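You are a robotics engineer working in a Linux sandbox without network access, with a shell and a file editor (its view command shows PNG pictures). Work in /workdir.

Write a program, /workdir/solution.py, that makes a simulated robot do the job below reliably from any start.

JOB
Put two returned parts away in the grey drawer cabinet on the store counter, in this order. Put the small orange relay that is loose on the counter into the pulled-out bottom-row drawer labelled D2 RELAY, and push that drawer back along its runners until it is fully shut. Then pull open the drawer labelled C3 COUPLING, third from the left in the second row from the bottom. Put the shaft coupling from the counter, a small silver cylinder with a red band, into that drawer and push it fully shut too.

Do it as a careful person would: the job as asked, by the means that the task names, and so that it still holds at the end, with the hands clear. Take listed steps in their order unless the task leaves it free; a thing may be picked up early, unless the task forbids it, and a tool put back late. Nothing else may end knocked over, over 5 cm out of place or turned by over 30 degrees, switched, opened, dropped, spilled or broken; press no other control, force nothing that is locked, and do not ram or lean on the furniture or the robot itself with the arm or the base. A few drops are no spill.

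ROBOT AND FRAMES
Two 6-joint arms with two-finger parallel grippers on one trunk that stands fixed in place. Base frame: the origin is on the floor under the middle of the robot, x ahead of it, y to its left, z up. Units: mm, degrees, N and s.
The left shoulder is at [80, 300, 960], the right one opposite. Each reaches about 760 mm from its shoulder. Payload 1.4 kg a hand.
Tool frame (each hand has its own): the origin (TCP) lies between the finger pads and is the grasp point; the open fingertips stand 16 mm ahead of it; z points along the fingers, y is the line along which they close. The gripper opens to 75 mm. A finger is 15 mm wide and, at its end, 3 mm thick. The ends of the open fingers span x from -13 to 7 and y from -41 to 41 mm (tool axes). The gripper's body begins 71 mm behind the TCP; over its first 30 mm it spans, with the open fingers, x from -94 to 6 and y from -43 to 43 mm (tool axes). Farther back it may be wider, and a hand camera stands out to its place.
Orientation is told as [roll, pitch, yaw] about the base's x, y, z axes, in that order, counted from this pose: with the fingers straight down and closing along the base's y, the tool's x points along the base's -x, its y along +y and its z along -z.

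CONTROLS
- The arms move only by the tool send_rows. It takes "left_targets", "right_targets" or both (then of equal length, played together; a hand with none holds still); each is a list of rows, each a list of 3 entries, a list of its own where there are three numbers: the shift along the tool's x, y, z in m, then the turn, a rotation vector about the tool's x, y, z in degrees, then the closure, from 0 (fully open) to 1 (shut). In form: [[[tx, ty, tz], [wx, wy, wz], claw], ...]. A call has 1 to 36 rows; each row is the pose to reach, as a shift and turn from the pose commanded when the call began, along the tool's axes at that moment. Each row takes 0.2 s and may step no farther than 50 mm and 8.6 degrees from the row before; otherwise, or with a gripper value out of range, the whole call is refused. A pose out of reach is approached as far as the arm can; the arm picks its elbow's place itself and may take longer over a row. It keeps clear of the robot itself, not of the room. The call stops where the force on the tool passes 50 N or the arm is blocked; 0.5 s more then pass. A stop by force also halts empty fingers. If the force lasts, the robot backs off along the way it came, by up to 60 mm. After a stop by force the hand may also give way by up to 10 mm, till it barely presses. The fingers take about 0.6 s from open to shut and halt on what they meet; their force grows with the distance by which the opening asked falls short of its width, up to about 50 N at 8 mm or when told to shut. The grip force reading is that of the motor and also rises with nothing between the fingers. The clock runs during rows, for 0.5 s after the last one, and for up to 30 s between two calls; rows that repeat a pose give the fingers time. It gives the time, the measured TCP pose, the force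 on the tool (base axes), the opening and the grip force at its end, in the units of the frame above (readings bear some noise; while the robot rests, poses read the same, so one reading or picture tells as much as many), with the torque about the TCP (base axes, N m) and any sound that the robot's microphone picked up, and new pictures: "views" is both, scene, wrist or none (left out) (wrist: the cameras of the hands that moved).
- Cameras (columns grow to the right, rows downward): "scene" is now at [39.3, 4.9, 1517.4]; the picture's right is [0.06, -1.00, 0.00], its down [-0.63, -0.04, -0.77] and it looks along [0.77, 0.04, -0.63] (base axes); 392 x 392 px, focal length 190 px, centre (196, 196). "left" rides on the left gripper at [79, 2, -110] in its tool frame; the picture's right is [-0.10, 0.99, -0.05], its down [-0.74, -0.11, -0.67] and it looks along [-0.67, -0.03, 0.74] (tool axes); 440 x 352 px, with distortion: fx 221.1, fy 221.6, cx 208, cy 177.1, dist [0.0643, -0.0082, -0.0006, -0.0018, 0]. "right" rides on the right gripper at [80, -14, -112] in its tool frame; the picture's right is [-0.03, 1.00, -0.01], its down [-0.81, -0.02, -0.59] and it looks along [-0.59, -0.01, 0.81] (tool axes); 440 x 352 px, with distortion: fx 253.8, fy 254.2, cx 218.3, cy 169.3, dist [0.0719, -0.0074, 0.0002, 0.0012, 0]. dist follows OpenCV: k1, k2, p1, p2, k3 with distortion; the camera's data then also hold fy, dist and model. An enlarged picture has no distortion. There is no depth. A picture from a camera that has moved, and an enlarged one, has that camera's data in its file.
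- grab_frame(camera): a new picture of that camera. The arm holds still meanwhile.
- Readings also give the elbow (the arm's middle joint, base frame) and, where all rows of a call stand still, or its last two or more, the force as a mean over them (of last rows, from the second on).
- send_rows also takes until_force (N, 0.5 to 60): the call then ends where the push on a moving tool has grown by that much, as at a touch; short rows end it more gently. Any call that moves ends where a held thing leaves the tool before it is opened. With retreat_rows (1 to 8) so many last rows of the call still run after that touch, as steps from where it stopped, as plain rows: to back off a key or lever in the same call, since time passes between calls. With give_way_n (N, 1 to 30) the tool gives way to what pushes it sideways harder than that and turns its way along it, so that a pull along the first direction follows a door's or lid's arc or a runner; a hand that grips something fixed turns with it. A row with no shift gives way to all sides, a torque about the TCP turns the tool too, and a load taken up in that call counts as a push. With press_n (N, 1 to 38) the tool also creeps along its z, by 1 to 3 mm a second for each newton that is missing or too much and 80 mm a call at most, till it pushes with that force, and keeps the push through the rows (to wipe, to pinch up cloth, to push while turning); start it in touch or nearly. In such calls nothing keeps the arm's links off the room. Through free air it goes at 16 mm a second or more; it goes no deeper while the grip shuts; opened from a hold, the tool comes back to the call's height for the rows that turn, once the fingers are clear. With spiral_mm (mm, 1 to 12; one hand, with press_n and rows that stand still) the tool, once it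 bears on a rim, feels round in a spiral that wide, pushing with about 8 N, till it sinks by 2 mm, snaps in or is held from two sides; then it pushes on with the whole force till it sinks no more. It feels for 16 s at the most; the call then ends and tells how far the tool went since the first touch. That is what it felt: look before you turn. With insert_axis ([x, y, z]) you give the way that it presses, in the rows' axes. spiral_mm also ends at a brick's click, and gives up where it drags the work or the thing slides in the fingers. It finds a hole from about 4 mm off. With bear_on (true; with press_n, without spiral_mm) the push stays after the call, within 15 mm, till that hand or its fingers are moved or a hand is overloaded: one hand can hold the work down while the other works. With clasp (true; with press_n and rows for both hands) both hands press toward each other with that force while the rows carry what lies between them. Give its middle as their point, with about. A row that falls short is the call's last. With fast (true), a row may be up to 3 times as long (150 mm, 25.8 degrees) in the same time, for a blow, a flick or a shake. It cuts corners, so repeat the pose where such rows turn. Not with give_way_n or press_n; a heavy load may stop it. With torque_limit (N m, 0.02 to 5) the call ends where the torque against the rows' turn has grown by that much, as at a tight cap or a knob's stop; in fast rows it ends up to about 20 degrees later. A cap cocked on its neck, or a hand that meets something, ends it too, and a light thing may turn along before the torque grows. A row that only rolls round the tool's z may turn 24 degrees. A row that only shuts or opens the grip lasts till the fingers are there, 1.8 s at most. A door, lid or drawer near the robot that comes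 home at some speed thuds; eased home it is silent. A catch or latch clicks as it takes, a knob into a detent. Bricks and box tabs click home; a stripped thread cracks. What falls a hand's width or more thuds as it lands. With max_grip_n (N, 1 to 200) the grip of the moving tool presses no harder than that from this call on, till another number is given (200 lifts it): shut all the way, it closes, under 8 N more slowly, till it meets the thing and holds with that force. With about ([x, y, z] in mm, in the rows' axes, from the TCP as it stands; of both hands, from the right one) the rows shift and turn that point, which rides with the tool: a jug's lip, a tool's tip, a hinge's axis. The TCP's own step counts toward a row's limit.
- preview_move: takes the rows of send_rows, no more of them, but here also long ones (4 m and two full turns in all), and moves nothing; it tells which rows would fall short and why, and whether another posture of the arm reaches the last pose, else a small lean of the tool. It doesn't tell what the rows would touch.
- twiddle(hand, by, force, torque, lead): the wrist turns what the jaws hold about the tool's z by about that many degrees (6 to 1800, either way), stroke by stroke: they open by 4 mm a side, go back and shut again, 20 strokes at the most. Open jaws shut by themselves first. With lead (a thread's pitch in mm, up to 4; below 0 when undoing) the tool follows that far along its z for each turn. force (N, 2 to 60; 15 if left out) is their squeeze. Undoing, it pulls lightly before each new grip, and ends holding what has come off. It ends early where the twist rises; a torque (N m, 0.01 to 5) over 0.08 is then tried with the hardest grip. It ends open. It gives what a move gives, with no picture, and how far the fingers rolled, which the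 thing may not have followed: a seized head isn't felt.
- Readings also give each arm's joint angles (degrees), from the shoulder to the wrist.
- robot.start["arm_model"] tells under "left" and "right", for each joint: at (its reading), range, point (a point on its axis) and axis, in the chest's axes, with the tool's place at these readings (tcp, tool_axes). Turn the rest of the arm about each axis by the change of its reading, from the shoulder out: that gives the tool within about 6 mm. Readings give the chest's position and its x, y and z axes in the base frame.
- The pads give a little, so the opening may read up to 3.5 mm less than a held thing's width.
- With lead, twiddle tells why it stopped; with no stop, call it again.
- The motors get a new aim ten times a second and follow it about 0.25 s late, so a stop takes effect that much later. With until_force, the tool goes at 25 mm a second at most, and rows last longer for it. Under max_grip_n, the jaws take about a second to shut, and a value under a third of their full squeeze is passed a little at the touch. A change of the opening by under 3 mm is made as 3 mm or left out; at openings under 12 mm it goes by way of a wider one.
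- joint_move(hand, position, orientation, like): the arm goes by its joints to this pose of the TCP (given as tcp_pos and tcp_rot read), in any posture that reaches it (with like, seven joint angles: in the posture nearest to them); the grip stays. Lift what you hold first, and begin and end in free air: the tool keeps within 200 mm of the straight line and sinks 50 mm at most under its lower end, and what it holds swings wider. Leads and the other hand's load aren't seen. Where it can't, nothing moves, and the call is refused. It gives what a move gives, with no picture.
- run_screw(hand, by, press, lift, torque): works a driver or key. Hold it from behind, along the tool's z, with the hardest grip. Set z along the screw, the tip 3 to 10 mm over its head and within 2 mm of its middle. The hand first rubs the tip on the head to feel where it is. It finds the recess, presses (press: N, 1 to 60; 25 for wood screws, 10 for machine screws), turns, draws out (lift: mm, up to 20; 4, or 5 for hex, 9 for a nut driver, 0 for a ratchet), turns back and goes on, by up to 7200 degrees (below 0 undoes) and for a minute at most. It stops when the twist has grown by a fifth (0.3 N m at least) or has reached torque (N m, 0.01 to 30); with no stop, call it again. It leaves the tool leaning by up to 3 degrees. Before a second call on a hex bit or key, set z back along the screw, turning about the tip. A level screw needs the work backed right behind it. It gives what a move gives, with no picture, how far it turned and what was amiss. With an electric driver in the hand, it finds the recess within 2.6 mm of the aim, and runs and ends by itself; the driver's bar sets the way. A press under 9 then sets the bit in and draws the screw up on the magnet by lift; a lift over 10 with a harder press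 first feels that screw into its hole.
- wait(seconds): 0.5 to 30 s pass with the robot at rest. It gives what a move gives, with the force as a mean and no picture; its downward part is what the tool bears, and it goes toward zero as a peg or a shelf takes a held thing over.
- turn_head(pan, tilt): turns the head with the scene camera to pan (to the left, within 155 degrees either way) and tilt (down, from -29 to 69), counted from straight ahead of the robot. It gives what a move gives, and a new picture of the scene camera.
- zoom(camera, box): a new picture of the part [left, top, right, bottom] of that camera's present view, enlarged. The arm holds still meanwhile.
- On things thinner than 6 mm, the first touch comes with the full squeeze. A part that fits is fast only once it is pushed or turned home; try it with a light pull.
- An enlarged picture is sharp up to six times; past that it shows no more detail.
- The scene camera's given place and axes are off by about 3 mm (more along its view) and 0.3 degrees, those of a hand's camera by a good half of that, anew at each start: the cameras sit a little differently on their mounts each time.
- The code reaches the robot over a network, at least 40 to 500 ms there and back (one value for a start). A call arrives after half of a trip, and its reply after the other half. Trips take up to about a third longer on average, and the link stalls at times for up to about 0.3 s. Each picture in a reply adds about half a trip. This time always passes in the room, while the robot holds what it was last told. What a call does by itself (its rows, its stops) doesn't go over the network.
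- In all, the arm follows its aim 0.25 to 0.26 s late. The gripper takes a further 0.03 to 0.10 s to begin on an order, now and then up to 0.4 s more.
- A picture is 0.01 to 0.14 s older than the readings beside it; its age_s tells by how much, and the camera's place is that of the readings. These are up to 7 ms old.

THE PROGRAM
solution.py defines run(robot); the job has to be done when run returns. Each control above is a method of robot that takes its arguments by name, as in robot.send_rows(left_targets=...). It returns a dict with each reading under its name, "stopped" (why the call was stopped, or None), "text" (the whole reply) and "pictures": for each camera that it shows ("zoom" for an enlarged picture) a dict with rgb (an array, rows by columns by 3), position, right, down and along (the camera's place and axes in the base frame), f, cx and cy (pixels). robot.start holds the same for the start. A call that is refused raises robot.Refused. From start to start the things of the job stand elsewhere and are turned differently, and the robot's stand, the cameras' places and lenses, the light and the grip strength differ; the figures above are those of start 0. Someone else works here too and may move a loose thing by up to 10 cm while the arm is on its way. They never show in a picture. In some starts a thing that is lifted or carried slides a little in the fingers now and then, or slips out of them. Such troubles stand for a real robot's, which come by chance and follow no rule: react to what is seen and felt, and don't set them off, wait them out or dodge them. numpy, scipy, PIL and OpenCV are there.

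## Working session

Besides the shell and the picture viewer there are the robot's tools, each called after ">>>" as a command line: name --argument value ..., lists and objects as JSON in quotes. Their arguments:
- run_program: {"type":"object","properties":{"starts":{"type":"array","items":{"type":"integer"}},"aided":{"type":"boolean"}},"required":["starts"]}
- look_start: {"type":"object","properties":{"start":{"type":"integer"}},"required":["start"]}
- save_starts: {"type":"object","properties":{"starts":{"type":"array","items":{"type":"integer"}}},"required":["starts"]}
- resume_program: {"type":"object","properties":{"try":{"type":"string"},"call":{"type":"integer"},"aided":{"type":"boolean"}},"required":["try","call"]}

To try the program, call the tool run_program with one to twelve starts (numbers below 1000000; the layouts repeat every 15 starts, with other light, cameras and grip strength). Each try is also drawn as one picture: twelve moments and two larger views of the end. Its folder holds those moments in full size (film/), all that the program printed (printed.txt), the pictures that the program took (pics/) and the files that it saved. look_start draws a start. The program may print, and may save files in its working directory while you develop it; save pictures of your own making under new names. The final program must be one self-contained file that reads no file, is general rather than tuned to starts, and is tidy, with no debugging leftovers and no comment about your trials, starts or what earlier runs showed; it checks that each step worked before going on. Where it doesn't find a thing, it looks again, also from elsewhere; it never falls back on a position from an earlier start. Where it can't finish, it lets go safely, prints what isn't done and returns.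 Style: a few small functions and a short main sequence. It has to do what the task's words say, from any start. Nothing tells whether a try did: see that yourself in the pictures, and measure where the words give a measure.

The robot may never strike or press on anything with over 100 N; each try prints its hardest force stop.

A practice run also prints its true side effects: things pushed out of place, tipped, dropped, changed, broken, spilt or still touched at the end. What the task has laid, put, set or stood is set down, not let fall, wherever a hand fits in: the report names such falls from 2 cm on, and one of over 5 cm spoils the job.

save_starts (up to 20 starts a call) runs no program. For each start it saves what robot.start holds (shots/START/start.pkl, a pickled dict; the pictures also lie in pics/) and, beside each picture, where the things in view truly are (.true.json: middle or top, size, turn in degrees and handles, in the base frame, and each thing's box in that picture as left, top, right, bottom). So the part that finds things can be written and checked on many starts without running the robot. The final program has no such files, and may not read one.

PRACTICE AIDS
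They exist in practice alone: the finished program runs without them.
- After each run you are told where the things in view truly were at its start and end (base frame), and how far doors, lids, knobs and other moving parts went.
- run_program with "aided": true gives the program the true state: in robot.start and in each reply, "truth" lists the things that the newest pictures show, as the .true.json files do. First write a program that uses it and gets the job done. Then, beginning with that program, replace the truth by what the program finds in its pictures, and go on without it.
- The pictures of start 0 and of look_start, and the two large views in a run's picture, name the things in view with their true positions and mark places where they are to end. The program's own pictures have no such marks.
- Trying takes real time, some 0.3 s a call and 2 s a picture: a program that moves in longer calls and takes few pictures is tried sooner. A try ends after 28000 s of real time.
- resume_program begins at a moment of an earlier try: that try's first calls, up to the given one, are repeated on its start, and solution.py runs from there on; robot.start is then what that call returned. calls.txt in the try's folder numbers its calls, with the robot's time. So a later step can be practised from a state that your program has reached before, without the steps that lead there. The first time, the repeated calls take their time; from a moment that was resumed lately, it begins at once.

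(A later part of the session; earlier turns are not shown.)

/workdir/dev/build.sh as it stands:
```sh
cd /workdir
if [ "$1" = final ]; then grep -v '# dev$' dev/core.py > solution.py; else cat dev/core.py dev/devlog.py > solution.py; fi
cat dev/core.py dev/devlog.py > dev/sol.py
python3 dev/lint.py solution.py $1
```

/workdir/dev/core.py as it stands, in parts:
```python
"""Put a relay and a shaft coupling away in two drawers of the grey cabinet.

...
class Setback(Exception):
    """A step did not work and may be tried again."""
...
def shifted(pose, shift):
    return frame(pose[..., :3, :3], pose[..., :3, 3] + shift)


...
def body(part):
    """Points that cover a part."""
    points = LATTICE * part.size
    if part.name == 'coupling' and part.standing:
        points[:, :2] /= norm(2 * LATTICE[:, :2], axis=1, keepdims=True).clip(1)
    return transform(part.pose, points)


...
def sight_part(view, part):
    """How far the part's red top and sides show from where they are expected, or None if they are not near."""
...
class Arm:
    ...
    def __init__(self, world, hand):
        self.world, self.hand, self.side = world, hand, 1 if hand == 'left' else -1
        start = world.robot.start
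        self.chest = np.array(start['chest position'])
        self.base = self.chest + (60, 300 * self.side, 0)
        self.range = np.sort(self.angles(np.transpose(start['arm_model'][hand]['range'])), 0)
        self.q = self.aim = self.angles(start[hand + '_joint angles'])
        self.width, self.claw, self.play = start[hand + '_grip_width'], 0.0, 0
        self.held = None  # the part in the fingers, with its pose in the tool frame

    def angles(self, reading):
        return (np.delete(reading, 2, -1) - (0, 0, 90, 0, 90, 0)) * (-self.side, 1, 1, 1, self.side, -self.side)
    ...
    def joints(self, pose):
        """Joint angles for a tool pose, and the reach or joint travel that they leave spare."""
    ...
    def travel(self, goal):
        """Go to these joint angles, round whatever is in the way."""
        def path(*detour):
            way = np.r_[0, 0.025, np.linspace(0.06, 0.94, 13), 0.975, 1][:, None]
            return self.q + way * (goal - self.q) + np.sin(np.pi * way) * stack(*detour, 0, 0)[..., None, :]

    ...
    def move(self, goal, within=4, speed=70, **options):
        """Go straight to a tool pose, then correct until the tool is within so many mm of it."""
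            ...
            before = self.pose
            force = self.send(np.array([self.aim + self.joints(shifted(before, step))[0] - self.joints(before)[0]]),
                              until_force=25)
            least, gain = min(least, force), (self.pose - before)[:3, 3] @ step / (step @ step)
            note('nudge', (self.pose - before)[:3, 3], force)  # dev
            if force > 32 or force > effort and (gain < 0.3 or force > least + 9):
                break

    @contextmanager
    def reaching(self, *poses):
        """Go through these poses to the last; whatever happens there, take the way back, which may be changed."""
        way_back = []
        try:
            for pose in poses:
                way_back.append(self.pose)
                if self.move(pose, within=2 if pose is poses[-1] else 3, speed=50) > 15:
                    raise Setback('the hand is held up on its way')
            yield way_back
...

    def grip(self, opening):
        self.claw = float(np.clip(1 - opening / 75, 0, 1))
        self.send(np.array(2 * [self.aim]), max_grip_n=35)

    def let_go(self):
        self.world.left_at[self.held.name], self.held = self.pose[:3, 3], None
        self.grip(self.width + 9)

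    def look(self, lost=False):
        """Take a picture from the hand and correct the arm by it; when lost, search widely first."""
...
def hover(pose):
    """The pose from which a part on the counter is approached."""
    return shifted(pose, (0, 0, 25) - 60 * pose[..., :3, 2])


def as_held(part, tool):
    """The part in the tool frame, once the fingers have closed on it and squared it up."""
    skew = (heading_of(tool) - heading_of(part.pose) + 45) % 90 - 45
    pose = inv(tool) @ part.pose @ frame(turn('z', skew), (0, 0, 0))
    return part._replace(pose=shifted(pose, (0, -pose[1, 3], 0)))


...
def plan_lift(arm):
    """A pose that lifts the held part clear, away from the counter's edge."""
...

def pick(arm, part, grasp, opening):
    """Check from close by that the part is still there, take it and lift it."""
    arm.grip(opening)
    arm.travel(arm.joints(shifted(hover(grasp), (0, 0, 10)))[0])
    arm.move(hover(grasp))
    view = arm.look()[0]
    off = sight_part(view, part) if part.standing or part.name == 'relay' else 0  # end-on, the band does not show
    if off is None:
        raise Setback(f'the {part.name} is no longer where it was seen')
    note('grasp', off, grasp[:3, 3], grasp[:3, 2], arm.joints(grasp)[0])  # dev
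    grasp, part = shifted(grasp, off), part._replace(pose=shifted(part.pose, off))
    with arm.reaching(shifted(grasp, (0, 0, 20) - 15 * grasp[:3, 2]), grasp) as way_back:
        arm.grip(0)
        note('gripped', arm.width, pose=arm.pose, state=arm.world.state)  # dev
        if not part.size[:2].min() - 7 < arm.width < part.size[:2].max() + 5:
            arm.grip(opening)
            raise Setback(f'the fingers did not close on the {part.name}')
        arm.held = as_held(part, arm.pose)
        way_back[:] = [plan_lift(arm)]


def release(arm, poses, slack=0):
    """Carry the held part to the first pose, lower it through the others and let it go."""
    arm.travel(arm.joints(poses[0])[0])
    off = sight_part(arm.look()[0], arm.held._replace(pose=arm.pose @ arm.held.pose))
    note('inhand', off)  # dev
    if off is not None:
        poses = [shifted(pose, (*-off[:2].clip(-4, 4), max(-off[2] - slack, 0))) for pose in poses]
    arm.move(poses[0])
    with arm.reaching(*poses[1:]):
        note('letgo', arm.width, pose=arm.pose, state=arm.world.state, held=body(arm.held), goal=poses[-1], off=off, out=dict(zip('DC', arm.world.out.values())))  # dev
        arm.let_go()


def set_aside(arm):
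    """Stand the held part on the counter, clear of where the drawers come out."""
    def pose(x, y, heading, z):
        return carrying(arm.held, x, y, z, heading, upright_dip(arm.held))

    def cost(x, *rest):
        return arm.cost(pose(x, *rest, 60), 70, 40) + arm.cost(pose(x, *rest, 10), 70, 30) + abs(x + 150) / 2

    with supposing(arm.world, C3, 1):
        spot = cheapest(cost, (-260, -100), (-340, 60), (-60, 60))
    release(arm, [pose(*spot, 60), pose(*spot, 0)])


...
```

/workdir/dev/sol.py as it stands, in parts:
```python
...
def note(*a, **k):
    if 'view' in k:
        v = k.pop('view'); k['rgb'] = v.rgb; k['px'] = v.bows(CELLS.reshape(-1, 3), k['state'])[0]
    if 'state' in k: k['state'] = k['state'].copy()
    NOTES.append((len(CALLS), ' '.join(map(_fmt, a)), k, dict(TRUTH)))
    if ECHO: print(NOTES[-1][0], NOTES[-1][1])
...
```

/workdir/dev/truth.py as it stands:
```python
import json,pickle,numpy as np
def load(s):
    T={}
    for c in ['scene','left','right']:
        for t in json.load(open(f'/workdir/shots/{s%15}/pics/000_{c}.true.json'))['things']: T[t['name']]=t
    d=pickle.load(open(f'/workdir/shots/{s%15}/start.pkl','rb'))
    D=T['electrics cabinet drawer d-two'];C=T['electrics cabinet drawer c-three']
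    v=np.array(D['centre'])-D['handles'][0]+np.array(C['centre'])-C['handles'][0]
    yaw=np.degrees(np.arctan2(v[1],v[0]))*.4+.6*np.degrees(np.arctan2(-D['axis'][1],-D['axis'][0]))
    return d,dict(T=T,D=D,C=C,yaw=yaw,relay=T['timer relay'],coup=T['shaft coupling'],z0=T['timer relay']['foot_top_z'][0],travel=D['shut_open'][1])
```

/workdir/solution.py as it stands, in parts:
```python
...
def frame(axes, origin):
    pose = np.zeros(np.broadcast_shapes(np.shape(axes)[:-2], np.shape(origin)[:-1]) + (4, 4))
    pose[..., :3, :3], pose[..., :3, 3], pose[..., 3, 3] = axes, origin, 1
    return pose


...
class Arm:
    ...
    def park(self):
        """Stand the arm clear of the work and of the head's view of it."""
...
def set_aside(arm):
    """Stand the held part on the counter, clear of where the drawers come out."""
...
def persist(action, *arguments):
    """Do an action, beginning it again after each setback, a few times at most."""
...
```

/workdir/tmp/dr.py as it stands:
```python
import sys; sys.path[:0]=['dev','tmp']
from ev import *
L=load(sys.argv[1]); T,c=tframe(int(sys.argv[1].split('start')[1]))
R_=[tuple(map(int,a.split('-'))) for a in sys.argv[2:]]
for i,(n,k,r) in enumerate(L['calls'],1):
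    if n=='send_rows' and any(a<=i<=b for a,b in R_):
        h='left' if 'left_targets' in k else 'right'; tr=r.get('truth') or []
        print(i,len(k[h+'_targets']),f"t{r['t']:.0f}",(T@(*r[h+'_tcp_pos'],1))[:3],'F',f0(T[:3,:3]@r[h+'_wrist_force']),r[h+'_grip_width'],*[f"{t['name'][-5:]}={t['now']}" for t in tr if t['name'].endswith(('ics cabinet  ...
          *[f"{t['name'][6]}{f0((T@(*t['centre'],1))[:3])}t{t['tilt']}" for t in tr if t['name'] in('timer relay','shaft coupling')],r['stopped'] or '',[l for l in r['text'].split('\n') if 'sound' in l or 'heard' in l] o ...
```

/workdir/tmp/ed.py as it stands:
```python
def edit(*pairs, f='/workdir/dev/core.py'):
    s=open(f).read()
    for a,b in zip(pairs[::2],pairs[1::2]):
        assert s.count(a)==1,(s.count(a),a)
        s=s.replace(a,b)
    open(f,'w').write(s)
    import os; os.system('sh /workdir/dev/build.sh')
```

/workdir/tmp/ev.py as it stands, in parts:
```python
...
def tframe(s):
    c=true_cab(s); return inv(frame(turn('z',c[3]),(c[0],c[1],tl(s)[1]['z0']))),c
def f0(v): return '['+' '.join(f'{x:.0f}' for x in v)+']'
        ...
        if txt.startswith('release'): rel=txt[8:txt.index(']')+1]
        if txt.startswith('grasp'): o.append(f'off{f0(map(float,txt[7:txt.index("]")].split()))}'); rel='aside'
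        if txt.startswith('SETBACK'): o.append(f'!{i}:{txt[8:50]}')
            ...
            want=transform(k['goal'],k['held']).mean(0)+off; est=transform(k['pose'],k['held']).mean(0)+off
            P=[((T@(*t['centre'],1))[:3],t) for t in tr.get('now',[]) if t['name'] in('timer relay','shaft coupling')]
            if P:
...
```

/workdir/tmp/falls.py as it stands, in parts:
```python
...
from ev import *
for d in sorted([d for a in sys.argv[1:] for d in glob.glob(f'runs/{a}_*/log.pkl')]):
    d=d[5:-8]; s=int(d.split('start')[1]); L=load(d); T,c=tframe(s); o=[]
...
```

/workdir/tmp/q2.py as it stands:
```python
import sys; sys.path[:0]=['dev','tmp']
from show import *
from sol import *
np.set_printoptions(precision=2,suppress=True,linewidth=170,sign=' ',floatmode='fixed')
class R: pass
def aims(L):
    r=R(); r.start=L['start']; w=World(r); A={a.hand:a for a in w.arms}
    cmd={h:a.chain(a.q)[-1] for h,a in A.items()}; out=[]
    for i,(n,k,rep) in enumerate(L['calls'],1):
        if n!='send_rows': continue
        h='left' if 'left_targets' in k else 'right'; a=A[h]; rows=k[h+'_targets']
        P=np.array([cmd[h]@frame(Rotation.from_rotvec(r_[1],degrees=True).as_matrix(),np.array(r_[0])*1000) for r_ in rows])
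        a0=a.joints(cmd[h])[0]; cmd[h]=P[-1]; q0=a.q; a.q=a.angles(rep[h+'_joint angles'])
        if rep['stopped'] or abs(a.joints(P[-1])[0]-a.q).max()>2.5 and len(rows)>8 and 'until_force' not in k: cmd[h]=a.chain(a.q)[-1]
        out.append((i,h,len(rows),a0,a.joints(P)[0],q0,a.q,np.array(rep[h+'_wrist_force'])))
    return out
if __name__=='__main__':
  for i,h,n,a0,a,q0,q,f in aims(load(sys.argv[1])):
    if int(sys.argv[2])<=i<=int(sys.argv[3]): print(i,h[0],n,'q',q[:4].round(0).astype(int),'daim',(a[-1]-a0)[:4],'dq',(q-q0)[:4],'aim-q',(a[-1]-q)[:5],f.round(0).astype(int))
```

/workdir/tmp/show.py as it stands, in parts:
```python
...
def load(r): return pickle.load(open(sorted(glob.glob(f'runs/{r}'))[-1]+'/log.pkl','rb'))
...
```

```bash
cd /workdir && export OMP_NUM_THREADS=1 && python3 - <<'E'
import sys; sys.path[:0]=['tmp']
from ed import edit
s=open('dev/core.py').read()
old_r=s[s.index('    @contextmanager\n    def reaching'):s.index('    def grip(self')]
new_r='''    def advance(self, goal, within):
        self.way_back.append(self.pose)
        if self.move(goal, within, speed=50) > 15:
            raise Setback('the hand is held up on its way')

    @contextmanager
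    def reaching(self):
        """Take the way back from all that the hand advances within, whatever happens there."""
        try:
            yield
        finally:
            way, self.way_back = self.way_back, []
            for pose in reversed(way):
                self.move(pose, within=10, speed=50)

'''
old_p=s[s.index('def pick(arm'):s.index('def set_aside')]
new_p='''def pick(arm, part, grasp, opening):
    """Close in on the part, checking on the way that it is still there, take it and lift it."""
    def sighted():
        view = arm.look()[0]
        off = sight_part(view, part) if part.standing or part.name == 'relay' else 0  # a band may lie edge-on
        if off is None:
            raise Setback(f'the {part.name} is no longer where it was seen')
        note('grasp', off + np.zeros(3), grasp[:3, 3], grasp[:3, 2], arm.joints(grasp)[0])  # dev
        return shifted(grasp, off), part._replace(pose=shifted(part.pose, off))

    arm.grip(opening)
    arm.travel(arm.joints(shifted(hover(grasp), (0, 0, 10)))[0])
    arm.move(hover(grasp))
    with arm.reaching():
        grasp, part = sighted()
        arm.advance(shifted(grasp, (0, 0, 20) - 15 * grasp[:3, 2]), within=3)
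        grasp, part = sighted()
        arm.advance(grasp, within=2)
        arm.grip(0)
        note('gripped', arm.width, pose=arm.pose, state=arm.world.state)  # dev
        if not part.size[:2].min() - 7 < arm.width < part.size[:2].max() + 5:
            arm.grip(opening)
            raise Setback(f'the fingers did not close on the {part.name}')
        arm.held = as_held(part, arm.pose)
        arm.way_back = [plan_lift(arm)]


def release(arm, poses, slack=0):
    """Carry the held part to the first pose, lower it through the others and let it go."""
    arm.travel(arm.joints(poses[0])[0])
    off = sight_part(arm.look()[0], arm.held._replace(pose=arm.pose @ arm.held.pose))
    note('inhand', off)  # dev
    if off is not None:  # allow for how it has shifted in the fingers
        poses = [shifted(pose, (*-off[:2].clip(-4, 4), max(-off[2] - slack, 0))) for pose in poses]
    arm.move(poses[0])
    with arm.reaching():
        for pose in poses[1:]:
            arm.advance(pose, within=2.5)
        note('letgo', arm.width, pose=arm.pose, state=arm.world.state, held=body(arm.held), goal=poses[-1], off=off, out=dict(zip('DC', arm.world.out.values())))  # dev
        arm.let_go()


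'''
edit(old_r,new_r,old_p,new_p,
'''        self.held = None  # the part in the fingers, with its pose in the tool frame
''','''        self.held = None  # the part in the fingers, with its pose in the tool frame
        self.way_back = []
''')
E
cat > tmp/gr.py <<'E'
import sys,glob; sys.path[:0]=['dev','tmp']
from ev import *
for d in sorted([d for a in sys.argv[1:] for d in glob.glob(f'runs/{a}_*/log.pkl')]):
    d=d[5:-8]; s=int(d.split('start')[1]); L=load(d); T,c=tframe(s); o=[]
    for i,txt,k,tr in L['notes']:
        if txt.startswith('grasp'): o.append(f'off{f0(map(float,txt[7:txt.index("]")].split()))}')
        if txt.startswith('SETBACK'): o.append(f'!{i}:{txt[8:40]}')
        if txt.startswith('out') and float(txt.split()[2])>1: o.append(f'{txt.split()[1]}={float(txt.split()[2]):.0f}')
        if txt.startswith('gripped') and tr:
            P=[(T@(*t['centre'],1))[:3]-k['pose'][:3,3] for t in tr['now'] if t['name'] in('timer relay','shaft coupling')]
            o.append(f'w{txt[8:12]} part-tcp{f0(min(P,key=norm))} |')
    print(d[4:],f'L{s%15}',*o)
E
```

```text
(no output)
```

>>> run_program --starts '[139,138,144,145,147,149]' --aided true

```text
start 139: the program ran to its end; ended at 347 s after 174 calls; force stops 0; side effects: timer relay was let fall 3 cm into its place; shaft coupling was let fall 2 cm into its place; picture: runs/021_start139/film.png
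truly, at the start (base frame, mm): timer relay middle [419.0, -115.0, 895.0], turned 81.0 degrees; electrics cabinet drawer d-two middle [714.0, -30.0, 922.0], slid to 143.7 (shut 0.0, open 144.0); electrics cabinet drawer c-three middle [865.0, -189.0, 1038.0], slid to 0.0 (shut 0.0, open 144.0); shaft coupling middle [438.0, -174.0, 896.0], turned 12.0 degrees; issue card middle [461.0, 270.0, 876.0], turned -84.0 degrees; pre-inked stamp middle [402.0, 475.0, 912.0], turned -88.0 degrees
truly, at the end (base frame, mm): electrics cabinet drawer d-two middle [858.0, -24.0, 922.0], slid to -0.0 (shut 0.0, open 144.0); electrics cabinet drawer c-three middle [865.0, -189.0, 1038.0], slid to -0.0 (shut 0.0, open 144.0); shaft coupling middle [923.0, -237.0, 1032.0], turned 1.0 degrees; pre-inked stamp middle [402.0, 475.0, 912.0], turned -88.0 degrees; issue card middle [461.0, 270.0, 876.0], turned -84.0 degrees
truly, parts that move: electrics cabinet drawer d-two slides from 0 (shut) to 144 (open) mm: 143.7 at the start, -0 to 143.7 on the way, -0 at the end; electrics cabinet drawer c-three slides from 0 (shut) to 144 (open) mm: 0 at the start, 0 to 143.7 on the way, -0 at the end; electrics cabinet drawer b-three slides from 0 (shut) to 144 (open) mm: 0 at the start, 0 to 0 on the way, 0 at the end; electrics cabinet drawer b-two slides from 0 (shut) to 144 (open) mm: 0 at the start, 0 to 0 on the way, 0 at the end; electrics cabinet drawer c-two slides from 0 (shut) to 144 (open) mm: 0 at the start, 0 to 0 on the way, 0 at the end; electrics cabinet drawer a-three slides from 0 (shut) to 144 (open) mm: 0 at the start, 0 to 0 on the way, 0 at the end; electrics cabinet drawer a-two slides from 0 (shut) to 144 (open) mm: 0 at the start, 0 to 0 on the way, 0 at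 the end; electrics cabinet drawer d-three slides from 0 (shut) to 144 (open) mm: 0 at the start, 0 to 0 on the way, 0 at the end

start 138: the program ran to its end; ended at 407 s after 210 calls; force stops 0; side effects: timer relay was let fall 3 cm into its place; picture: runs/021_start138/film.png
truly, at the start (base frame, mm): timer relay middle [540.0, -190.0, 803.0], turned -53.0 degrees; electrics cabinet drawer d-two middle [770.0, -148.0, 828.0], slid to 145.5 (shut 0.0, open 146.0); electrics cabinet drawer c-three middle [910.0, -288.0, 935.0], slid to 0.0 (shut 0.0, open 146.0); shaft coupling middle [566.0, -283.0, 801.0], turned 14.0 degrees; pre-inked stamp middle [577.0, 302.0, 817.0], turned -92.0 degrees; issue card middle [599.0, 115.0, 785.0], turned -88.0 degrees
truly, at the end (base frame, mm): timer relay middle [966.0, -181.0, 821.0], turned 43.0 degrees; electrics cabinet drawer d-two middle [915.0, -154.0, 828.0], slid to -0.0 (shut 0.0, open 146.0); electrics cabinet drawer c-three middle [910.0, -288.0, 935.0], slid to -0.0 (shut 0.0, open 146.0); shaft coupling middle [968.0, -312.0, 927.0], turned 54.0 degrees; pre-inked stamp middle [577.0, 302.0, 817.0], turned -92.0 degrees
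truly, parts that move: electrics cabinet drawer d-two slides from 0 (shut) to 146 (open) mm: 145.5 at the start, -0 to 145.5 on the way, -0 at the end; electrics cabinet drawer c-three slides from 0 (shut) to 146 (open) mm: 0 at the start, 0 to 145.5 on the way, -0 at the end; electrics cabinet drawer b-three slides from 0 (shut) to 146 (open) mm: 0 at the start, 0 to 0 on the way, 0 at the end; electrics cabinet drawer b-two slides from 0 (shut) to 146 (open) mm: 0 at the start, 0 to 0 on the way, 0 at the end; electrics cabinet drawer a-three slides from 0 (shut) to 146 (open) mm: 0 at the start, 0 to 0 on the way, 0 at the end; electrics cabinet drawer c-two slides from 0 (shut) to 146 (open) mm: 0 at the start, 0 to 0 on the way, 0 at the end; electrics cabinet drawer a-two slides from 0 (shut) to 146 (open) mm: 0 at the start, 0 to 0 on the way, 0 at the end; electrics cabinet drawer b-four slides from 0 (shut) to 146 (open) mm: 0 at the start, 0 to 0 on the way, 0 at the end

start 144: the program ran to its end; ended at 391 s after 196 calls; force stops 0; side effects: none; picture: runs/021_start144/film.png
truly, at the start (base frame, mm): timer relay middle [290.0, -159.0, 820.0], turned 72.0 degrees; electrics cabinet drawer d-two middle [579.0, -75.0, 842.0], slid to 129.5 (shut 0.0, open 138.0); electrics cabinet drawer c-three middle [699.0, -225.0, 941.0], slid to 0.0 (shut 0.0, open 138.0); shaft coupling middle [349.0, -184.0, 819.0], turned -13.0 degrees; pre-inked stamp middle [365.0, 399.0, 836.0], turned -94.0 degrees; issue card middle [385.0, 208.0, 803.0], turned -90.0 degrees; plug-in relay middle [578.0, -104.0, 838.0], turned -9.0 degrees; electrics cabinet drawer d-four middle [689.0, -366.0, 842.0], slid to 0.0 (shut 0.0, open 138.0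); electrics cabinet drawer c-four middle [689.0, -366.0, 941.0], slid to 0.0 (shut 0.0, open 138.0); electrics cabinet drawer d-three middle [699.0, -225.0, 842.0], slid to 0.0 (shut 0.0, open 138.0); fittings cabinet drawer d-four middle [728.0, 255.0, 844.0], slid to 0.0 (shut 0.0, open 142.0); electrics cabinet drawer b-four middle [689.0, -366.0, 1040.0], slid to 0.0 (shut 0.0, open 138.0); fittings cabinet drawer c-four middle [728.0, 255.0, 948.0], slid to 0.0 (shut 0.0, open 142.0); electrics cabinet drawer b-three middle [699.0, -225.0, 1040.0], slid to 0.0 (shut 0.0, open 138.0); fittings cabinet drawer d-three middle [738.0, 397.0, 844.0], slid to 0.0 (shut 0.0, open 142.0); fittings cabinet drawer c-three middle [738.0, 397.0, 948.0], slid to 0.0 (shut 0.0, open 142.0)
truly, at the end (base frame, mm): timer relay middle [737.0, -85.0, 838.0], turned -5.0 degrees; electrics cabinet drawer d-two middle [709.0, -84.0, 842.0], slid to -0.0 (shut 0.0, open 138.0); electrics cabinet drawer c-three middle [699.0, -225.0, 941.0], slid to -0.0 (shut 0.0, open 138.0); shaft coupling middle [739.0, -253.0, 934.0], turned 6.0 degrees; pre-inked stamp middle [365.0, 399.0, 836.0], turned -94.0 degrees; issue card middle [385.0, 208.0, 803.0], turned -90.0 degrees; electrics cabinet drawer a-four middle [689.0, -366.0, 1139.0], slid to 0.0 (shut 0.0, open 138.0); electrics cabinet drawer b-four middle [689.0, -366.0, 1040.0], slid to 0.0 (shut 0.0, open 138.0)
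truly, parts that move: electrics cabinet drawer d-two slides from 0 (shut) to 138 (open) mm: 129.5 at the start, -0 to 129.6 on the way, -0 at the end; electrics cabinet drawer c-three slides from 0 (shut) to 138 (open) mm: 0 at the start, 0 to 138.2 on the way, -0 at the end; electrics cabinet drawer d-four slides from 0 (shut) to 138 (open) mm: 0 at the start, 0 to 0 on the way, 0 at the end; electrics cabinet drawer c-four slides from 0 (shut) to 138 (open) mm: 0 at the start, 0 to 0 on the way, 0 at the end; electrics cabinet drawer d-three slides from 0 (shut) to 138 (open) mm: 0 at the start, 0 to 0 on the way, 0 at the end; fittings cabinet drawer d-four slides from 0 (shut) to 142 (open) mm: 0 at the start, 0 to 0 on the way, 0 at the end; electrics cabinet drawer b-four slides from 0 (shut) to 138 (open) mm: 0 at the start, 0 to 0 on the way, 0 at the end; fittings cabinet drawer c-four slides from 0 (shut) to 142 (open) mm: 0 at the start, 0 to 0 on the way, 0 at the end
Trying again: the coupling slipped out of the fingers.

start 145: the program ran to its end; ended at 353 s after 181 calls; force stops 0; side effects: none; picture: runs/021_start145/film.png
truly, at the start (base frame, mm): timer relay middle [437.0, 271.0, 795.0], turned 172.0 degrees; electrics cabinet drawer d-two middle [534.0, 369.0, 821.0], slid to 132.7 (shut 0.0, open 140.0); electrics cabinet drawer c-three middle [731.0, 334.0, 931.0], slid to 0.0 (shut 0.0, open 140.0); shaft coupling middle [527.0, 223.0, 793.0], turned 57.0 degrees; issue card middle [206.0, 467.0, 777.0], turned -48.0 degrees; electrics cabinet drawer c-two middle [638.0, 451.0, 931.0], slid to 0.0 (shut 0.0, open 140.0); electrics cabinet drawer d-one middle [545.0, 569.0, 821.0], slid to 0.0 (shut 0.0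, open 140.0); electrics cabinet drawer b-two middle [638.0, 451.0, 1041.0], slid to 0.0 (shut 0.0, open 140.0); electrics cabinet drawer d-three middle [731.0, 334.0, 821.0], slid to 0.0 (shut 0.0, open 140.0); electrics cabinet drawer b-one middle [545.0, 569.0, 1041.0], slid to 0.0 (shut 0.0, open 140.0); electrics cabinet drawer b-three middle [731.0, 334.0, 1041.0], slid to 0.0 (shut 0.0, open 140.0); electrics cabinet drawer a-two middle [638.0, 451.0, 1151.0], slid to 0.0 (shut 0.0, open 140.0); electrics cabinet drawer a-one middle [545.0, 569.0, 1151.0], slid to 0.0 (shut 0.0, open 140.0); fittings cabinet drawer c-four middle [422.0, 727.0, 919.0], slid to 0.0 (shut 0.0, open 139.0); electrics cabinet drawer a-three middle [731.0, 334.0, 1151.0], slid to 0.0 (shut 0.0, open 140.0); fittings cabinet drawer d-four middle [422.0, 727.0, 817.0], slid to 0.0 (shut 0.0, open 139.0)
truly, at the end (base frame, mm): timer relay middle [660.0, 466.0, 814.0], turned 138.0 degrees; electrics cabinet drawer d-two middle [638.0, 451.0, 821.0], slid to -0.0 (shut 0.0, open 140.0); electrics cabinet drawer c-three middle [731.0, 334.0, 931.0], slid to -0.0 (shut 0.0, open 140.0); shaft coupling middle [752.0, 351.0, 922.0], turned 56.0 degrees; electrics cabinet drawer a-one middle [545.0, 569.0, 1151.0], slid to 0.0 (shut 0.0, open 140.0); electrics cabinet drawer b-one middle [545.0, 569.0, 1041.0], slid to 0.0 (shut 0.0, open 140.0); fittings cabinet drawer a-four middle [422.0, 727.0, 1122.0], slid to 0.0 (shut 0.0, open 139.0); fittings cabinet drawer b-four middle [422.0, 727.0, 1021.0], slid to 0.0 (shut 0.0, open 139.0); electrics cabinet drawer c-one middle [545.0, 569.0, 931.0], slid to 0.0 (shut 0.0, open 140.0); electrics cabinet drawer a-two middle [638.0, 451.0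, 1151.0], slid to 0.0 (shut 0.0, open 140.0); issue card middle [206.0, 467.0, 777.0], turned -48.0 degrees; electrics cabinet drawer b-two middle [638.0, 451.0, 1041.0], slid to 0.0 (shut 0.0, open 140.0); fittings cabinet drawer c-four middle [422.0, 727.0, 919.0], slid to 0.0 (shut 0.0, open 139.0); fittings cabinet drawer a-three middle [336.0, 835.0, 1122.0], slid to 0.0 (shut 0.0, open 139.0); electrics cabinet drawer c-two middle [638.0, 451.0, 931.0], slid to 0.0 (shut 0.0, open 140.0); pre-inked stamp middle [155.0, 662.0, 809.0], turned -52.0 degrees
truly, parts that move: electrics cabinet drawer d-two slides from 0 (shut) to 140 (open) mm: 132.7 at the start, -0 to 132.8 on the way, -0 at the end; electrics cabinet drawer c-three slides from 0 (shut) to 140 (open) mm: 0 at the start, 0 to 140.2 on the way, -0 at the end; electrics cabinet drawer c-two slides from 0 (shut) to 140 (open) mm: 0 at the start, 0 to 0 on the way, 0 at the end; electrics cabinet drawer d-one slides from 0 (shut) to 140 (open) mm: 0 at the start, 0 to 0 on the way, 0 at the end; electrics cabinet drawer b-two slides from 0 (shut) to 140 (open) mm: 0 at the start, 0 to 0 on the way, 0 at the end; electrics cabinet drawer d-three slides from 0 (shut) to 140 (open) mm: 0 at the start, 0 to 0 on the way, 0 at the end; electrics cabinet drawer b-one slides from 0 (shut) to 140 (open) mm: 0 at the start, 0 to 0 on the way, 0 at the end; electrics cabinet drawer b-three slides from 0 (shut) to 140 (open) mm: 0 at the start, 0 to 0 on the way, 0 at the end

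start 147: the program ran to its end; ended at 390 s after 193 calls; force stops 0; side effects: none; picture: runs/021_start147/film.png
truly, at the start (base frame, mm): timer relay middle [391.0, -51.0, 810.0], turned -9.0 degrees; electrics cabinet drawer d-two floor top [608.0, -34.0, 810.0], turned -96.0 degrees; electrics cabinet drawer d-two middle [606.0, -34.0, 833.0], slid to 137.3 (shut 0.0, open 149.0); electrics cabinet drawer c-three middle [728.0, -196.0, 934.0], slid to 0.0 (shut 0.0, open 149.0); shaft coupling middle [511.0, -153.0, 810.0], turned -6.0 degrees; issue card middle [445.0, 264.0, 793.0], turned -92.0 degrees; pre-inked stamp middle [543.0, 443.0, 825.0], turned -96.0 degrees; plug-in relay middle [604.0, -64.0, 828.0], turned -11.0 degrees; electrics cabinet drawer c-four middle [713.0, -344.0, 934.0], slid to 0.0 (shut 0.0, open 149.0); electrics cabinet drawer d-four middle [713.0, -344.0, 833.0], slid to 0.0 (shut 0.0, open 149.0); electrics cabinet drawer d-three middle [728.0, -196.0, 833.0], slid to 0.0 (shut 0.0, open 149.0); electrics cabinet drawer b-four middle [713.0, -344.0, 1035.0], slid to 0.0 (shut 0.0, open 149.0); camera cable middle [602.0, -584.0, 797.0]; plug-in relay middle [611.0, -4.0, 828.0], turned -10.0 degrees; electrics cabinet drawer b-three middle [728.0, -196.0, 1035.0], slid to 0.0 (shut 0.0, open 149.0); fittings cabinet drawer c-four middle [786.0, 301.0, 937.0], slid to 0.0 (shut 0.0, open 141.0)
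truly, at the end (base frame, mm): electrics cabinet drawer d-two middle [742.0, -47.0, 833.0], slid to -0.0 (shut 0.0, open 149.0); electrics cabinet drawer c-three middle [728.0, -196.0, 934.0], slid to -0.0 (shut 0.0, open 149.0); shaft coupling middle [746.0, -199.0, 929.0], turned -25.0 degrees; issue card middle [445.0, 264.0, 793.0], turned -92.0 degrees; pre-inked stamp middle [543.0, 443.0, 825.0], turned -96.0 degrees; electrics cabinet drawer a-four middle [713.0, -344.0, 1136.0], slid to 0.0 (shut 0.0, open 149.0)
truly, parts that move: electrics cabinet drawer d-two slides from 0 (shut) to 149 (open) mm: 137.3 at the start, -0 to 137.3 on the way, -0 at the end; electrics cabinet drawer c-three slides from 0 (shut) to 149 (open) mm: 0 at the start, 0 to 148.8 on the way, -0 at the end; electrics cabinet drawer c-four slides from 0 (shut) to 149 (open) mm: 0 at the start, 0 to 0 on the way, 0 at the end; electrics cabinet drawer d-four slides from 0 (shut) to 149 (open) mm: 0 at the start, 0 to 0 on the way, 0 at the end; electrics cabinet drawer d-three slides from 0 (shut) to 149 (open) mm: 0 at the start, 0 to 0 on the way, 0 at the end; electrics cabinet drawer b-four slides from 0 (shut) to 149 (open) mm: 0 at the start, 0 to 0 on the way, 0 at the end; electrics cabinet drawer b-three slides from 0 (shut) to 149 (open) mm: 0 at the start, 0 to 0 on the way, 0 at the end; fittings cabinet drawer c-four slides from 0 (shut) to 141 (open) mm: 0 at the start, 0 to 0 on the way, 0 at the end

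start 149: the program ran to its end; ended at 390 s after 201 calls; force stops 0; side effects: timer relay was let fall 3 cm into its place; picture: runs/021_start149/film.png
truly, at the start (base frame, mm): timer relay middle [360.0, -116.0, 817.0], turned -36.0 degrees; electrics cabinet drawer d-two middle [585.0, -25.0, 843.0], slid to 129.9 (shut 0.0, open 140.0); electrics cabinet drawer c-three middle [713.0, -165.0, 952.0], slid to 0.0 (shut 0.0, open 140.0); shaft coupling middle [311.0, -152.0, 815.0], turned 16.0 degrees; issue card middle [381.0, 241.0, 800.0], turned -87.0 degrees; pre-inked stamp middle [309.0, 430.0, 832.0], turned -91.0 degrees; plug-in relay middle [585.0, -53.0, 836.0], turned -6.0 degrees; electrics cabinet drawer d-four middle [710.0, -303.0, 843.0], slid to 0.0 (shut 0.0, open 140.0); electrics cabinet drawer c-four middle [710.0, -303.0, 952.0], slid to 0.0 (shut 0.0, open 140.0); fittings cabinet drawer d-four middle [719.0, 306.0, 840.0], slid to 0.0 (shut 0.0, open 141.0); fittings cabinet drawer c-four middle [719.0, 306.0, 944.0], slid to 0.0 (shut 0.0, open 141.0); electrics cabinet drawer d-three middle [713.0, -165.0, 843.0], slid to 0.0 (shut 0.0, open 140.0); electrics cabinet drawer b-four middle [710.0, -303.0, 1061.0], slid to 0.0 (shut 0.0, open 140.0); plug-in relay middle [587.0, 3.0, 836.0], turned -5.0 degrees; camera cable middle [623.0, -570.0, 804.0]; fittings cabinet drawer b-four middle [719.0, 306.0, 1048.0], slid to 0.0 (shut 0.0, open 141.0)
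truly, at the end (base frame, mm): electrics cabinet drawer d-two middle [715.0, -27.0, 843.0], slid to -0.0 (shut 0.0, open 140.0); electrics cabinet drawer c-three middle [713.0, -165.0, 952.0], slid to -0.0 (shut 0.0, open 140.0); shaft coupling middle [742.0, -169.0, 943.0], turned -34.0 degrees; pre-inked stamp middle [309.0, 430.0, 832.0], turned -91.0 degrees; issue card middle [381.0, 241.0, 800.0], turned -87.0 degrees; fittings cabinet drawer a-three middle [721.0, 447.0, 1151.0], slid to 0.0 (shut 0.0, open 141.0); electrics cabinet drawer b-four middle [710.0, -303.0, 1061.0], slid to 0.0 (shut 0.0, open 140.0); electrics cabinet drawer a-four middle [710.0, -303.0, 1169.0], slid to 0.0 (shut 0.0, open 140.0); fittings cabinet drawer b-three middle [721.0, 447.0, 1048.0], slid to 0.0 (shut 0.0, open 141.0)
truly, parts that move: electrics cabinet drawer d-two slides from 0 (shut) to 140 (open) mm: 129.9 at the start, -0 to 129.9 on the way, -0 at the end; electrics cabinet drawer c-three slides from 0 (shut) to 140 (open) mm: 0 at the start, 0 to 140.2 on the way, -0 at the end; electrics cabinet drawer d-four slides from 0 (shut) to 140 (open) mm: 0 at the start, 0 to 0 on the way, 0 at the end; electrics cabinet drawer c-four slides from 0 (shut) to 140 (open) mm: 0 at the start, 0 to 0 on the way, 0 at the end; fittings cabinet drawer d-four slides from 0 (shut) to 141 (open) mm: 0 at the start, 0 to 0 on the way, 0 at the end; fittings cabinet drawer c-four slides from 0 (shut) to 141 (open) mm: 0 at the start, 0 to 0 on the way, 0 at the end; electrics cabinet drawer d-three slides from 0 (shut) to 140 (open) mm: 0 at the start, 0 to 0 on the way, 0 at the end; electrics cabinet drawer b-four slides from 0 (shut) to 140 (open) mm: 0 at the start, 0 to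 0 on the way, 0 at the end
Trying again: the relay is no longer where it was seen.
```

```bash
cd /workdir && export OMP_NUM_THREADS=1 && python3 tmp/gr.py 020 021; python3 tmp/falls.py 021; grep "^[0-9]* release" runs/021_start149/notes.txt runs/020_start137/notes.txt | cut -c1-200; for d in 021_start144; do for n in $(grep "SETBACK.*slipped" runs/$d/notes.txt | cut -d' ' -f1); do python3 tmp/dr.py $d $((n-2))-$((n+1)) | sed 's/d-two[^ ]* three[^ ]* //' | cut -c1-150; done; done
```

```text
start131 L11 D2=147 D2=145 off[0 -0 1] w22.3 part-tcp[0 1 -12] | D2=144 C3=147 off[-4 -6 -0] w32.4 part-tcp[1 4 -11] | C3=147
start135 L0 D2=154 D2=155 off[-1 1 1] w28.9 part-tcp[2 -2 -13] | D2=155 C3=157 off[-0 1 0] w30.0 part-tcp[2 1 -11] | C3=157
start137 L2 D2=142 D2=140 off[-8 2 4] w19.7 part-tcp[11 -4 -15] | D2=139 C3=136 off[-1 1 -0] w28.4 part-tcp[3 -1 -7] | C3=136
start138 L3 D2=146 D2=145 off[-2 -2 1] w19.7 part-tcp[-1 3 -6] | D2=145 D2=1 C3=145 off[-0 1 -3] w27.6 part-tcp[-3 -0 -11] | C3=143
start139 L4 D2=142 D2=143 off[-3 0 -1] w0.00 part-tcp[19 -61 -8] | !40:the fingers did not close on the D2=143 off[0 0 0] w28.3 part-tcp[-1 -2 -11] | !55:stopped in row 8 (right hand): t !57:the relay slipped out of the fin D2=143 !79:the relay is not to be seen on t D2=143 !102:the relay is not to be seen on t D2=143
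start140 L5 D2=163 D2=163 off[-2 2 1] w22.7 part-tcp[1 -1 -10] | D2=163 C3=163 off[-1 1 1] w32.8 part-tcp[-1 -1 -11] | C3=164
start141 L6 D2=165 D2=167 off[-2 1 -2] w23.1 part-tcp[-0 -2 -11] | D2=168 D2=1 C3=167 off[-0 -1 -1] w31.0 part-tcp[1 1 -11] | C3=168
start142 L7 D2=137 D2=138 off[0 0 0] w22.0 part-tcp[2 1 -9] | D2=138 C3=147 off[-1 1 -0] w30.8 part-tcp[1 -2 -11] | C3=146
start146 L11 D2=147 D2=144 off[0 -1 2] w22.5 part-tcp[-1 1 -12] | D2=145 C3=148 off[-0 -0 -2] w32.2 part-tcp[-4 3 -12] | C3=148
start148 L13 D2=143 D2=139 off[0 0 2] w20.5 part-tcp[4 -1 -11] | D2=139 C3=149 off[-0 0 -2] w27.1 part-tcp[-1 -2 -11] | C3=149
start138 L3 D2=145 D2=145 off[-3 -2 0] off[1 1 1] w19.7 part-tcp[-1 2 -10] | D2=143 D2=2 C3=145 off[-0 1 -3] off[0 -1 0] w27.8 part-tcp[1 -0 -7] | C3=144
start139 L4 D2=142 D2=143 off[-3 0 0] off[1 -0 -0] w22.1 part-tcp[2 -1 -11] | D2=143 C3=144 off[-0 0 0] off[-0 0 0] w31.4 part-tcp[0 1 -10] | C3=144
start144 L9 D2=135 D2=131 off[-3 1 3] off[0 -0 -0] w20.0 part-tcp[5 2 -11] | D2=131 C3=138 off[-0 0 -1] off[-0 0 0] w29.4 part-tcp[-1 -1 -10] | !127:the coupling slipped out of the  C3=138 off[0 0 0] off[0 0 0] w33.8 part-tcp[-0 1 -5] | C3=138
start145 L10 D2=132 D2=131 off[-1 1 0] off[0 -0 -1] w27.0 part-tcp[-2 -2 -6] | D2=131 C3=139 off[-0 -1 -3] off[-0 -0 1] w28.1 part-tcp[-0 -1 -8] | C3=139
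start147 L12 D2=137 D2=136 off[0 0 1] off[0 -0 1] w20.0 part-tcp[-3 -2 -11] | D2=137 off[-1 1 -1] off[0 -1 1] w26.3 part-tcp[-2 -1 -12] | C3=148 off[-0 1 -1] off[0 -0 -0] w25.9 part-tcp[-3 0 -12] | C3=148
start149 L14 D2=133 D2=129 off[-1 1 -2] !37:the relay is no longer where it  D2=129 off[-4 2 4] off[-1 0 -2] w25.8 part-tcp[5 -2 -11] | D2=129 C3=139 off[-3 2 -1] off[1 -0 -0] w29.1 part-tcp[2 -2 -9] | C3=140
021_start138 | L3 | r plan 28 centre drop 27 low 24 tilt 27->0 | c plan 28 centre drop 30 low 26 tilt 26->0
021_start139 | L4 | r plan 30 centre drop 37 low 32 tilt 30->0 | c plan 37 centre drop 27 low 22 tilt 30->0
021_start144 | L9 | r plan 18 centre drop 17 low 16 tilt 10->0 | c plan 19 centre drop 25 low 23 tilt 102->90
021_start145 | L10 | r plan 19 centre drop 18 low 18 tilt 5->0 | c plan 19 centre drop 19 low 19 tilt 3->0
021_start147 | L12 | r plan 16 centre drop 16 low 15 tilt 5->0 | c plan 17 centre drop 14 low 14 tilt 1->0
021_start149 | L14 | r plan 23 centre drop 26 low 23 tilt 24->0 | c plan 18 centre drop 13 low 13 tilt 2->0
runs/021_start149/notes.txt:64 release [138.2 -29.2 0.0 17.5 -16.5 23.0] [418.7 400.6 385.8] 72.02 [100.8 103.3 105.5] [36.0 5.0 4.1 4.7] 5.00 6 [18, 21, 6]
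runs/021_start149/notes.txt:155 release [129.0 0.1 0.0 32.7 -0.3 18.0] [352.3 158.3 399.1] 60.25 [115.2 114.6 111.5] [43.6 9.4 10.4 4.2] 9.38 11 [17, 23, 22]
runs/020_start137/notes.txt:39 release [121.9 -0.7 1.7 34.1 2.1 18.1] [274.3 130.0 344.4] 60.27 [45.0 42.4 33.2] [41.5 11.0 11.7 5.3] 11.02 6 [22, 23, 17]
runs/020_start137/notes.txt:127 release [73.2 5.1 5.4 56.9 4.1 24.1] [360.7 557.8 431.5] 59.77 [15.0 14.0 10.8] [33.5 20.0 17.1 4.4] 19.96 18 [18, 24, 23]
125 2 t253 [-251.9 -122.1   16.8] F [-1 -0 0] 29.4 r[121 2 36]t0 c[-259 -124 17]t0  
126 12 t257 [-223.0 -122.9   75.4] F [0 -0 1] 4.1 r[121 2 36]t0 c[-245 -88 16]t90 stopped in row 12 (right hand): the held thing left the tool; the co
127 2 t258 [-222.9 -123.1   75.5] F [-1 -1 -0] 13.0 r[121 2 36]t0 c[-245 -88 16]t90  
128 16 t267 [-302.0 -376.6  320.2] F [1 0 -2] 13.0 r[121 2 36]t0 c[-245 -88 16]t90  
```

```bash
cd /workdir && cp dev/core.py dev/core_021.py && sh dev/build.sh final; wc -l solution.py; awk 'length>120 {print FILENAME": "FNR": "$0}' solution.py; grep -n "note(\|dev\b\|truth\|pickle\|open(" solution.py
```

```text
long 206 121
long 574 121
966 solution.py
solution.py: 206:         return [np.argwhere(labels == n)[:, ::-1] for n in np.flatnonzero(np.bincount(labels[self.redness > 0.28]) > 20)]
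solution.py: 574:         path = self.joints(self.pose @ frame(Rotation.from_rotvec(way * spin, degrees=True).as_matrix(), way * shift))[0]
414:    def is_open(self, drawer):
877:def pull_open(arm, drawer):
879:        if arm.world.is_open(drawer):
911:    if arm.held and not arm.world.is_open(drawer):
916:        pull_open(arm, drawer)
```

```bash
cd /workdir && python3 - <<'E'
import sys; sys.path[:0]=['tmp']
from ed import edit
edit('''        return [np.argwhere(labels == n)[:, ::-1] for n in np.flatnonzero(np.bincount(labels[self.redness > 0.28]) > 20)]
''','''        strong = np.bincount(labels[self.redness > 0.28])
        return [np.argwhere(labels == n)[:, ::-1] for n in np.flatnonzero(strong > 20)]
''',
'''        path = self.joints(self.pose @ frame(Rotation.from_rotvec(way * spin, degrees=True).as_matrix(), way * shift))[0]
''','''        steps = frame(Rotation.from_rotvec(way * spin, degrees=True).as_matrix(), way * shift)
        path = self.joints(self.pose @ steps)[0]
''',
'''tell the force on the tool at the end, endless after a stop."""''','''tell the final force on the tool, infinite after a stop."""''',
'''                if arm.held:
                    set_aside(arm)
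                arm.park()
''','''                persist(stand_down, arm)
''',
'''def find_cabinet(world):
''','''def stand_down(arm):
    if arm.held:
        set_aside(arm)
    arm.park()


def find_cabinet(world):
''')
E
sh dev/build.sh final; python3 -c "import ast;ast.parse(open('/workdir/solution.py').read())"; tail -52 solution.py
```

```text
        if not opening:
            slide(arm, drawer, 0)
            make_way(arm, drawer, name)
            raise Setback(f'{drawer.name} was in the way of the {name}')
        pick(arm, part, grasp, opening)
    release(arm, *plan_release(arm, drawer))
    if not arm.world.holds(drawer, name):
        raise Setback(f'the {name} is still on the counter')


def stand_down(arm):
    if arm.held:
        set_aside(arm)
    arm.park()


def find_cabinet(world):
    pans = iter(np.add(world.robot.start['head pan, tilt'][0], (0, -20, 20, -50, 50, -5)).clip(-150, 150).tolist())
    persist(lambda: world.survey(next(pans)))


def persist(action, *arguments):
    """Do an action, beginning it again after each setback, a few times at most."""
    for tries_left in reversed(range(6)):
        try:
            return action(*arguments)
        except Setback as setback:
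            if not tries_left:
                raise
            print(f'Trying again: {setback}.')


def run(robot):
    world = World(robot)
    left_to_do = ['put the relay into D2', 'shut D2', 'put the coupling into C3', 'shut C3']
    try:
        for arm in world.arms:
            persist(arm.rise)
        find_cabinet(world)
        for name, drawer in (('relay', D2), ('coupling', C3)):
            arm = persist(ready_arm, world, drawer)
            if drawer is C3:
                persist(make_way, arm, drawer, name)
            persist(put_in, arm, drawer, name)
            left_to_do.pop(0)
            persist(push_shut, arm, drawer)
            left_to_do.pop(0)
    except (Setback, robot.Refused) as reason:
        print(f'Stopped, as {reason}. Not done: {", ".join(left_to_do)}.')
        for arm in world.arms:
            with suppress(Setback, robot.Refused):
                persist(stand_down, arm)
```

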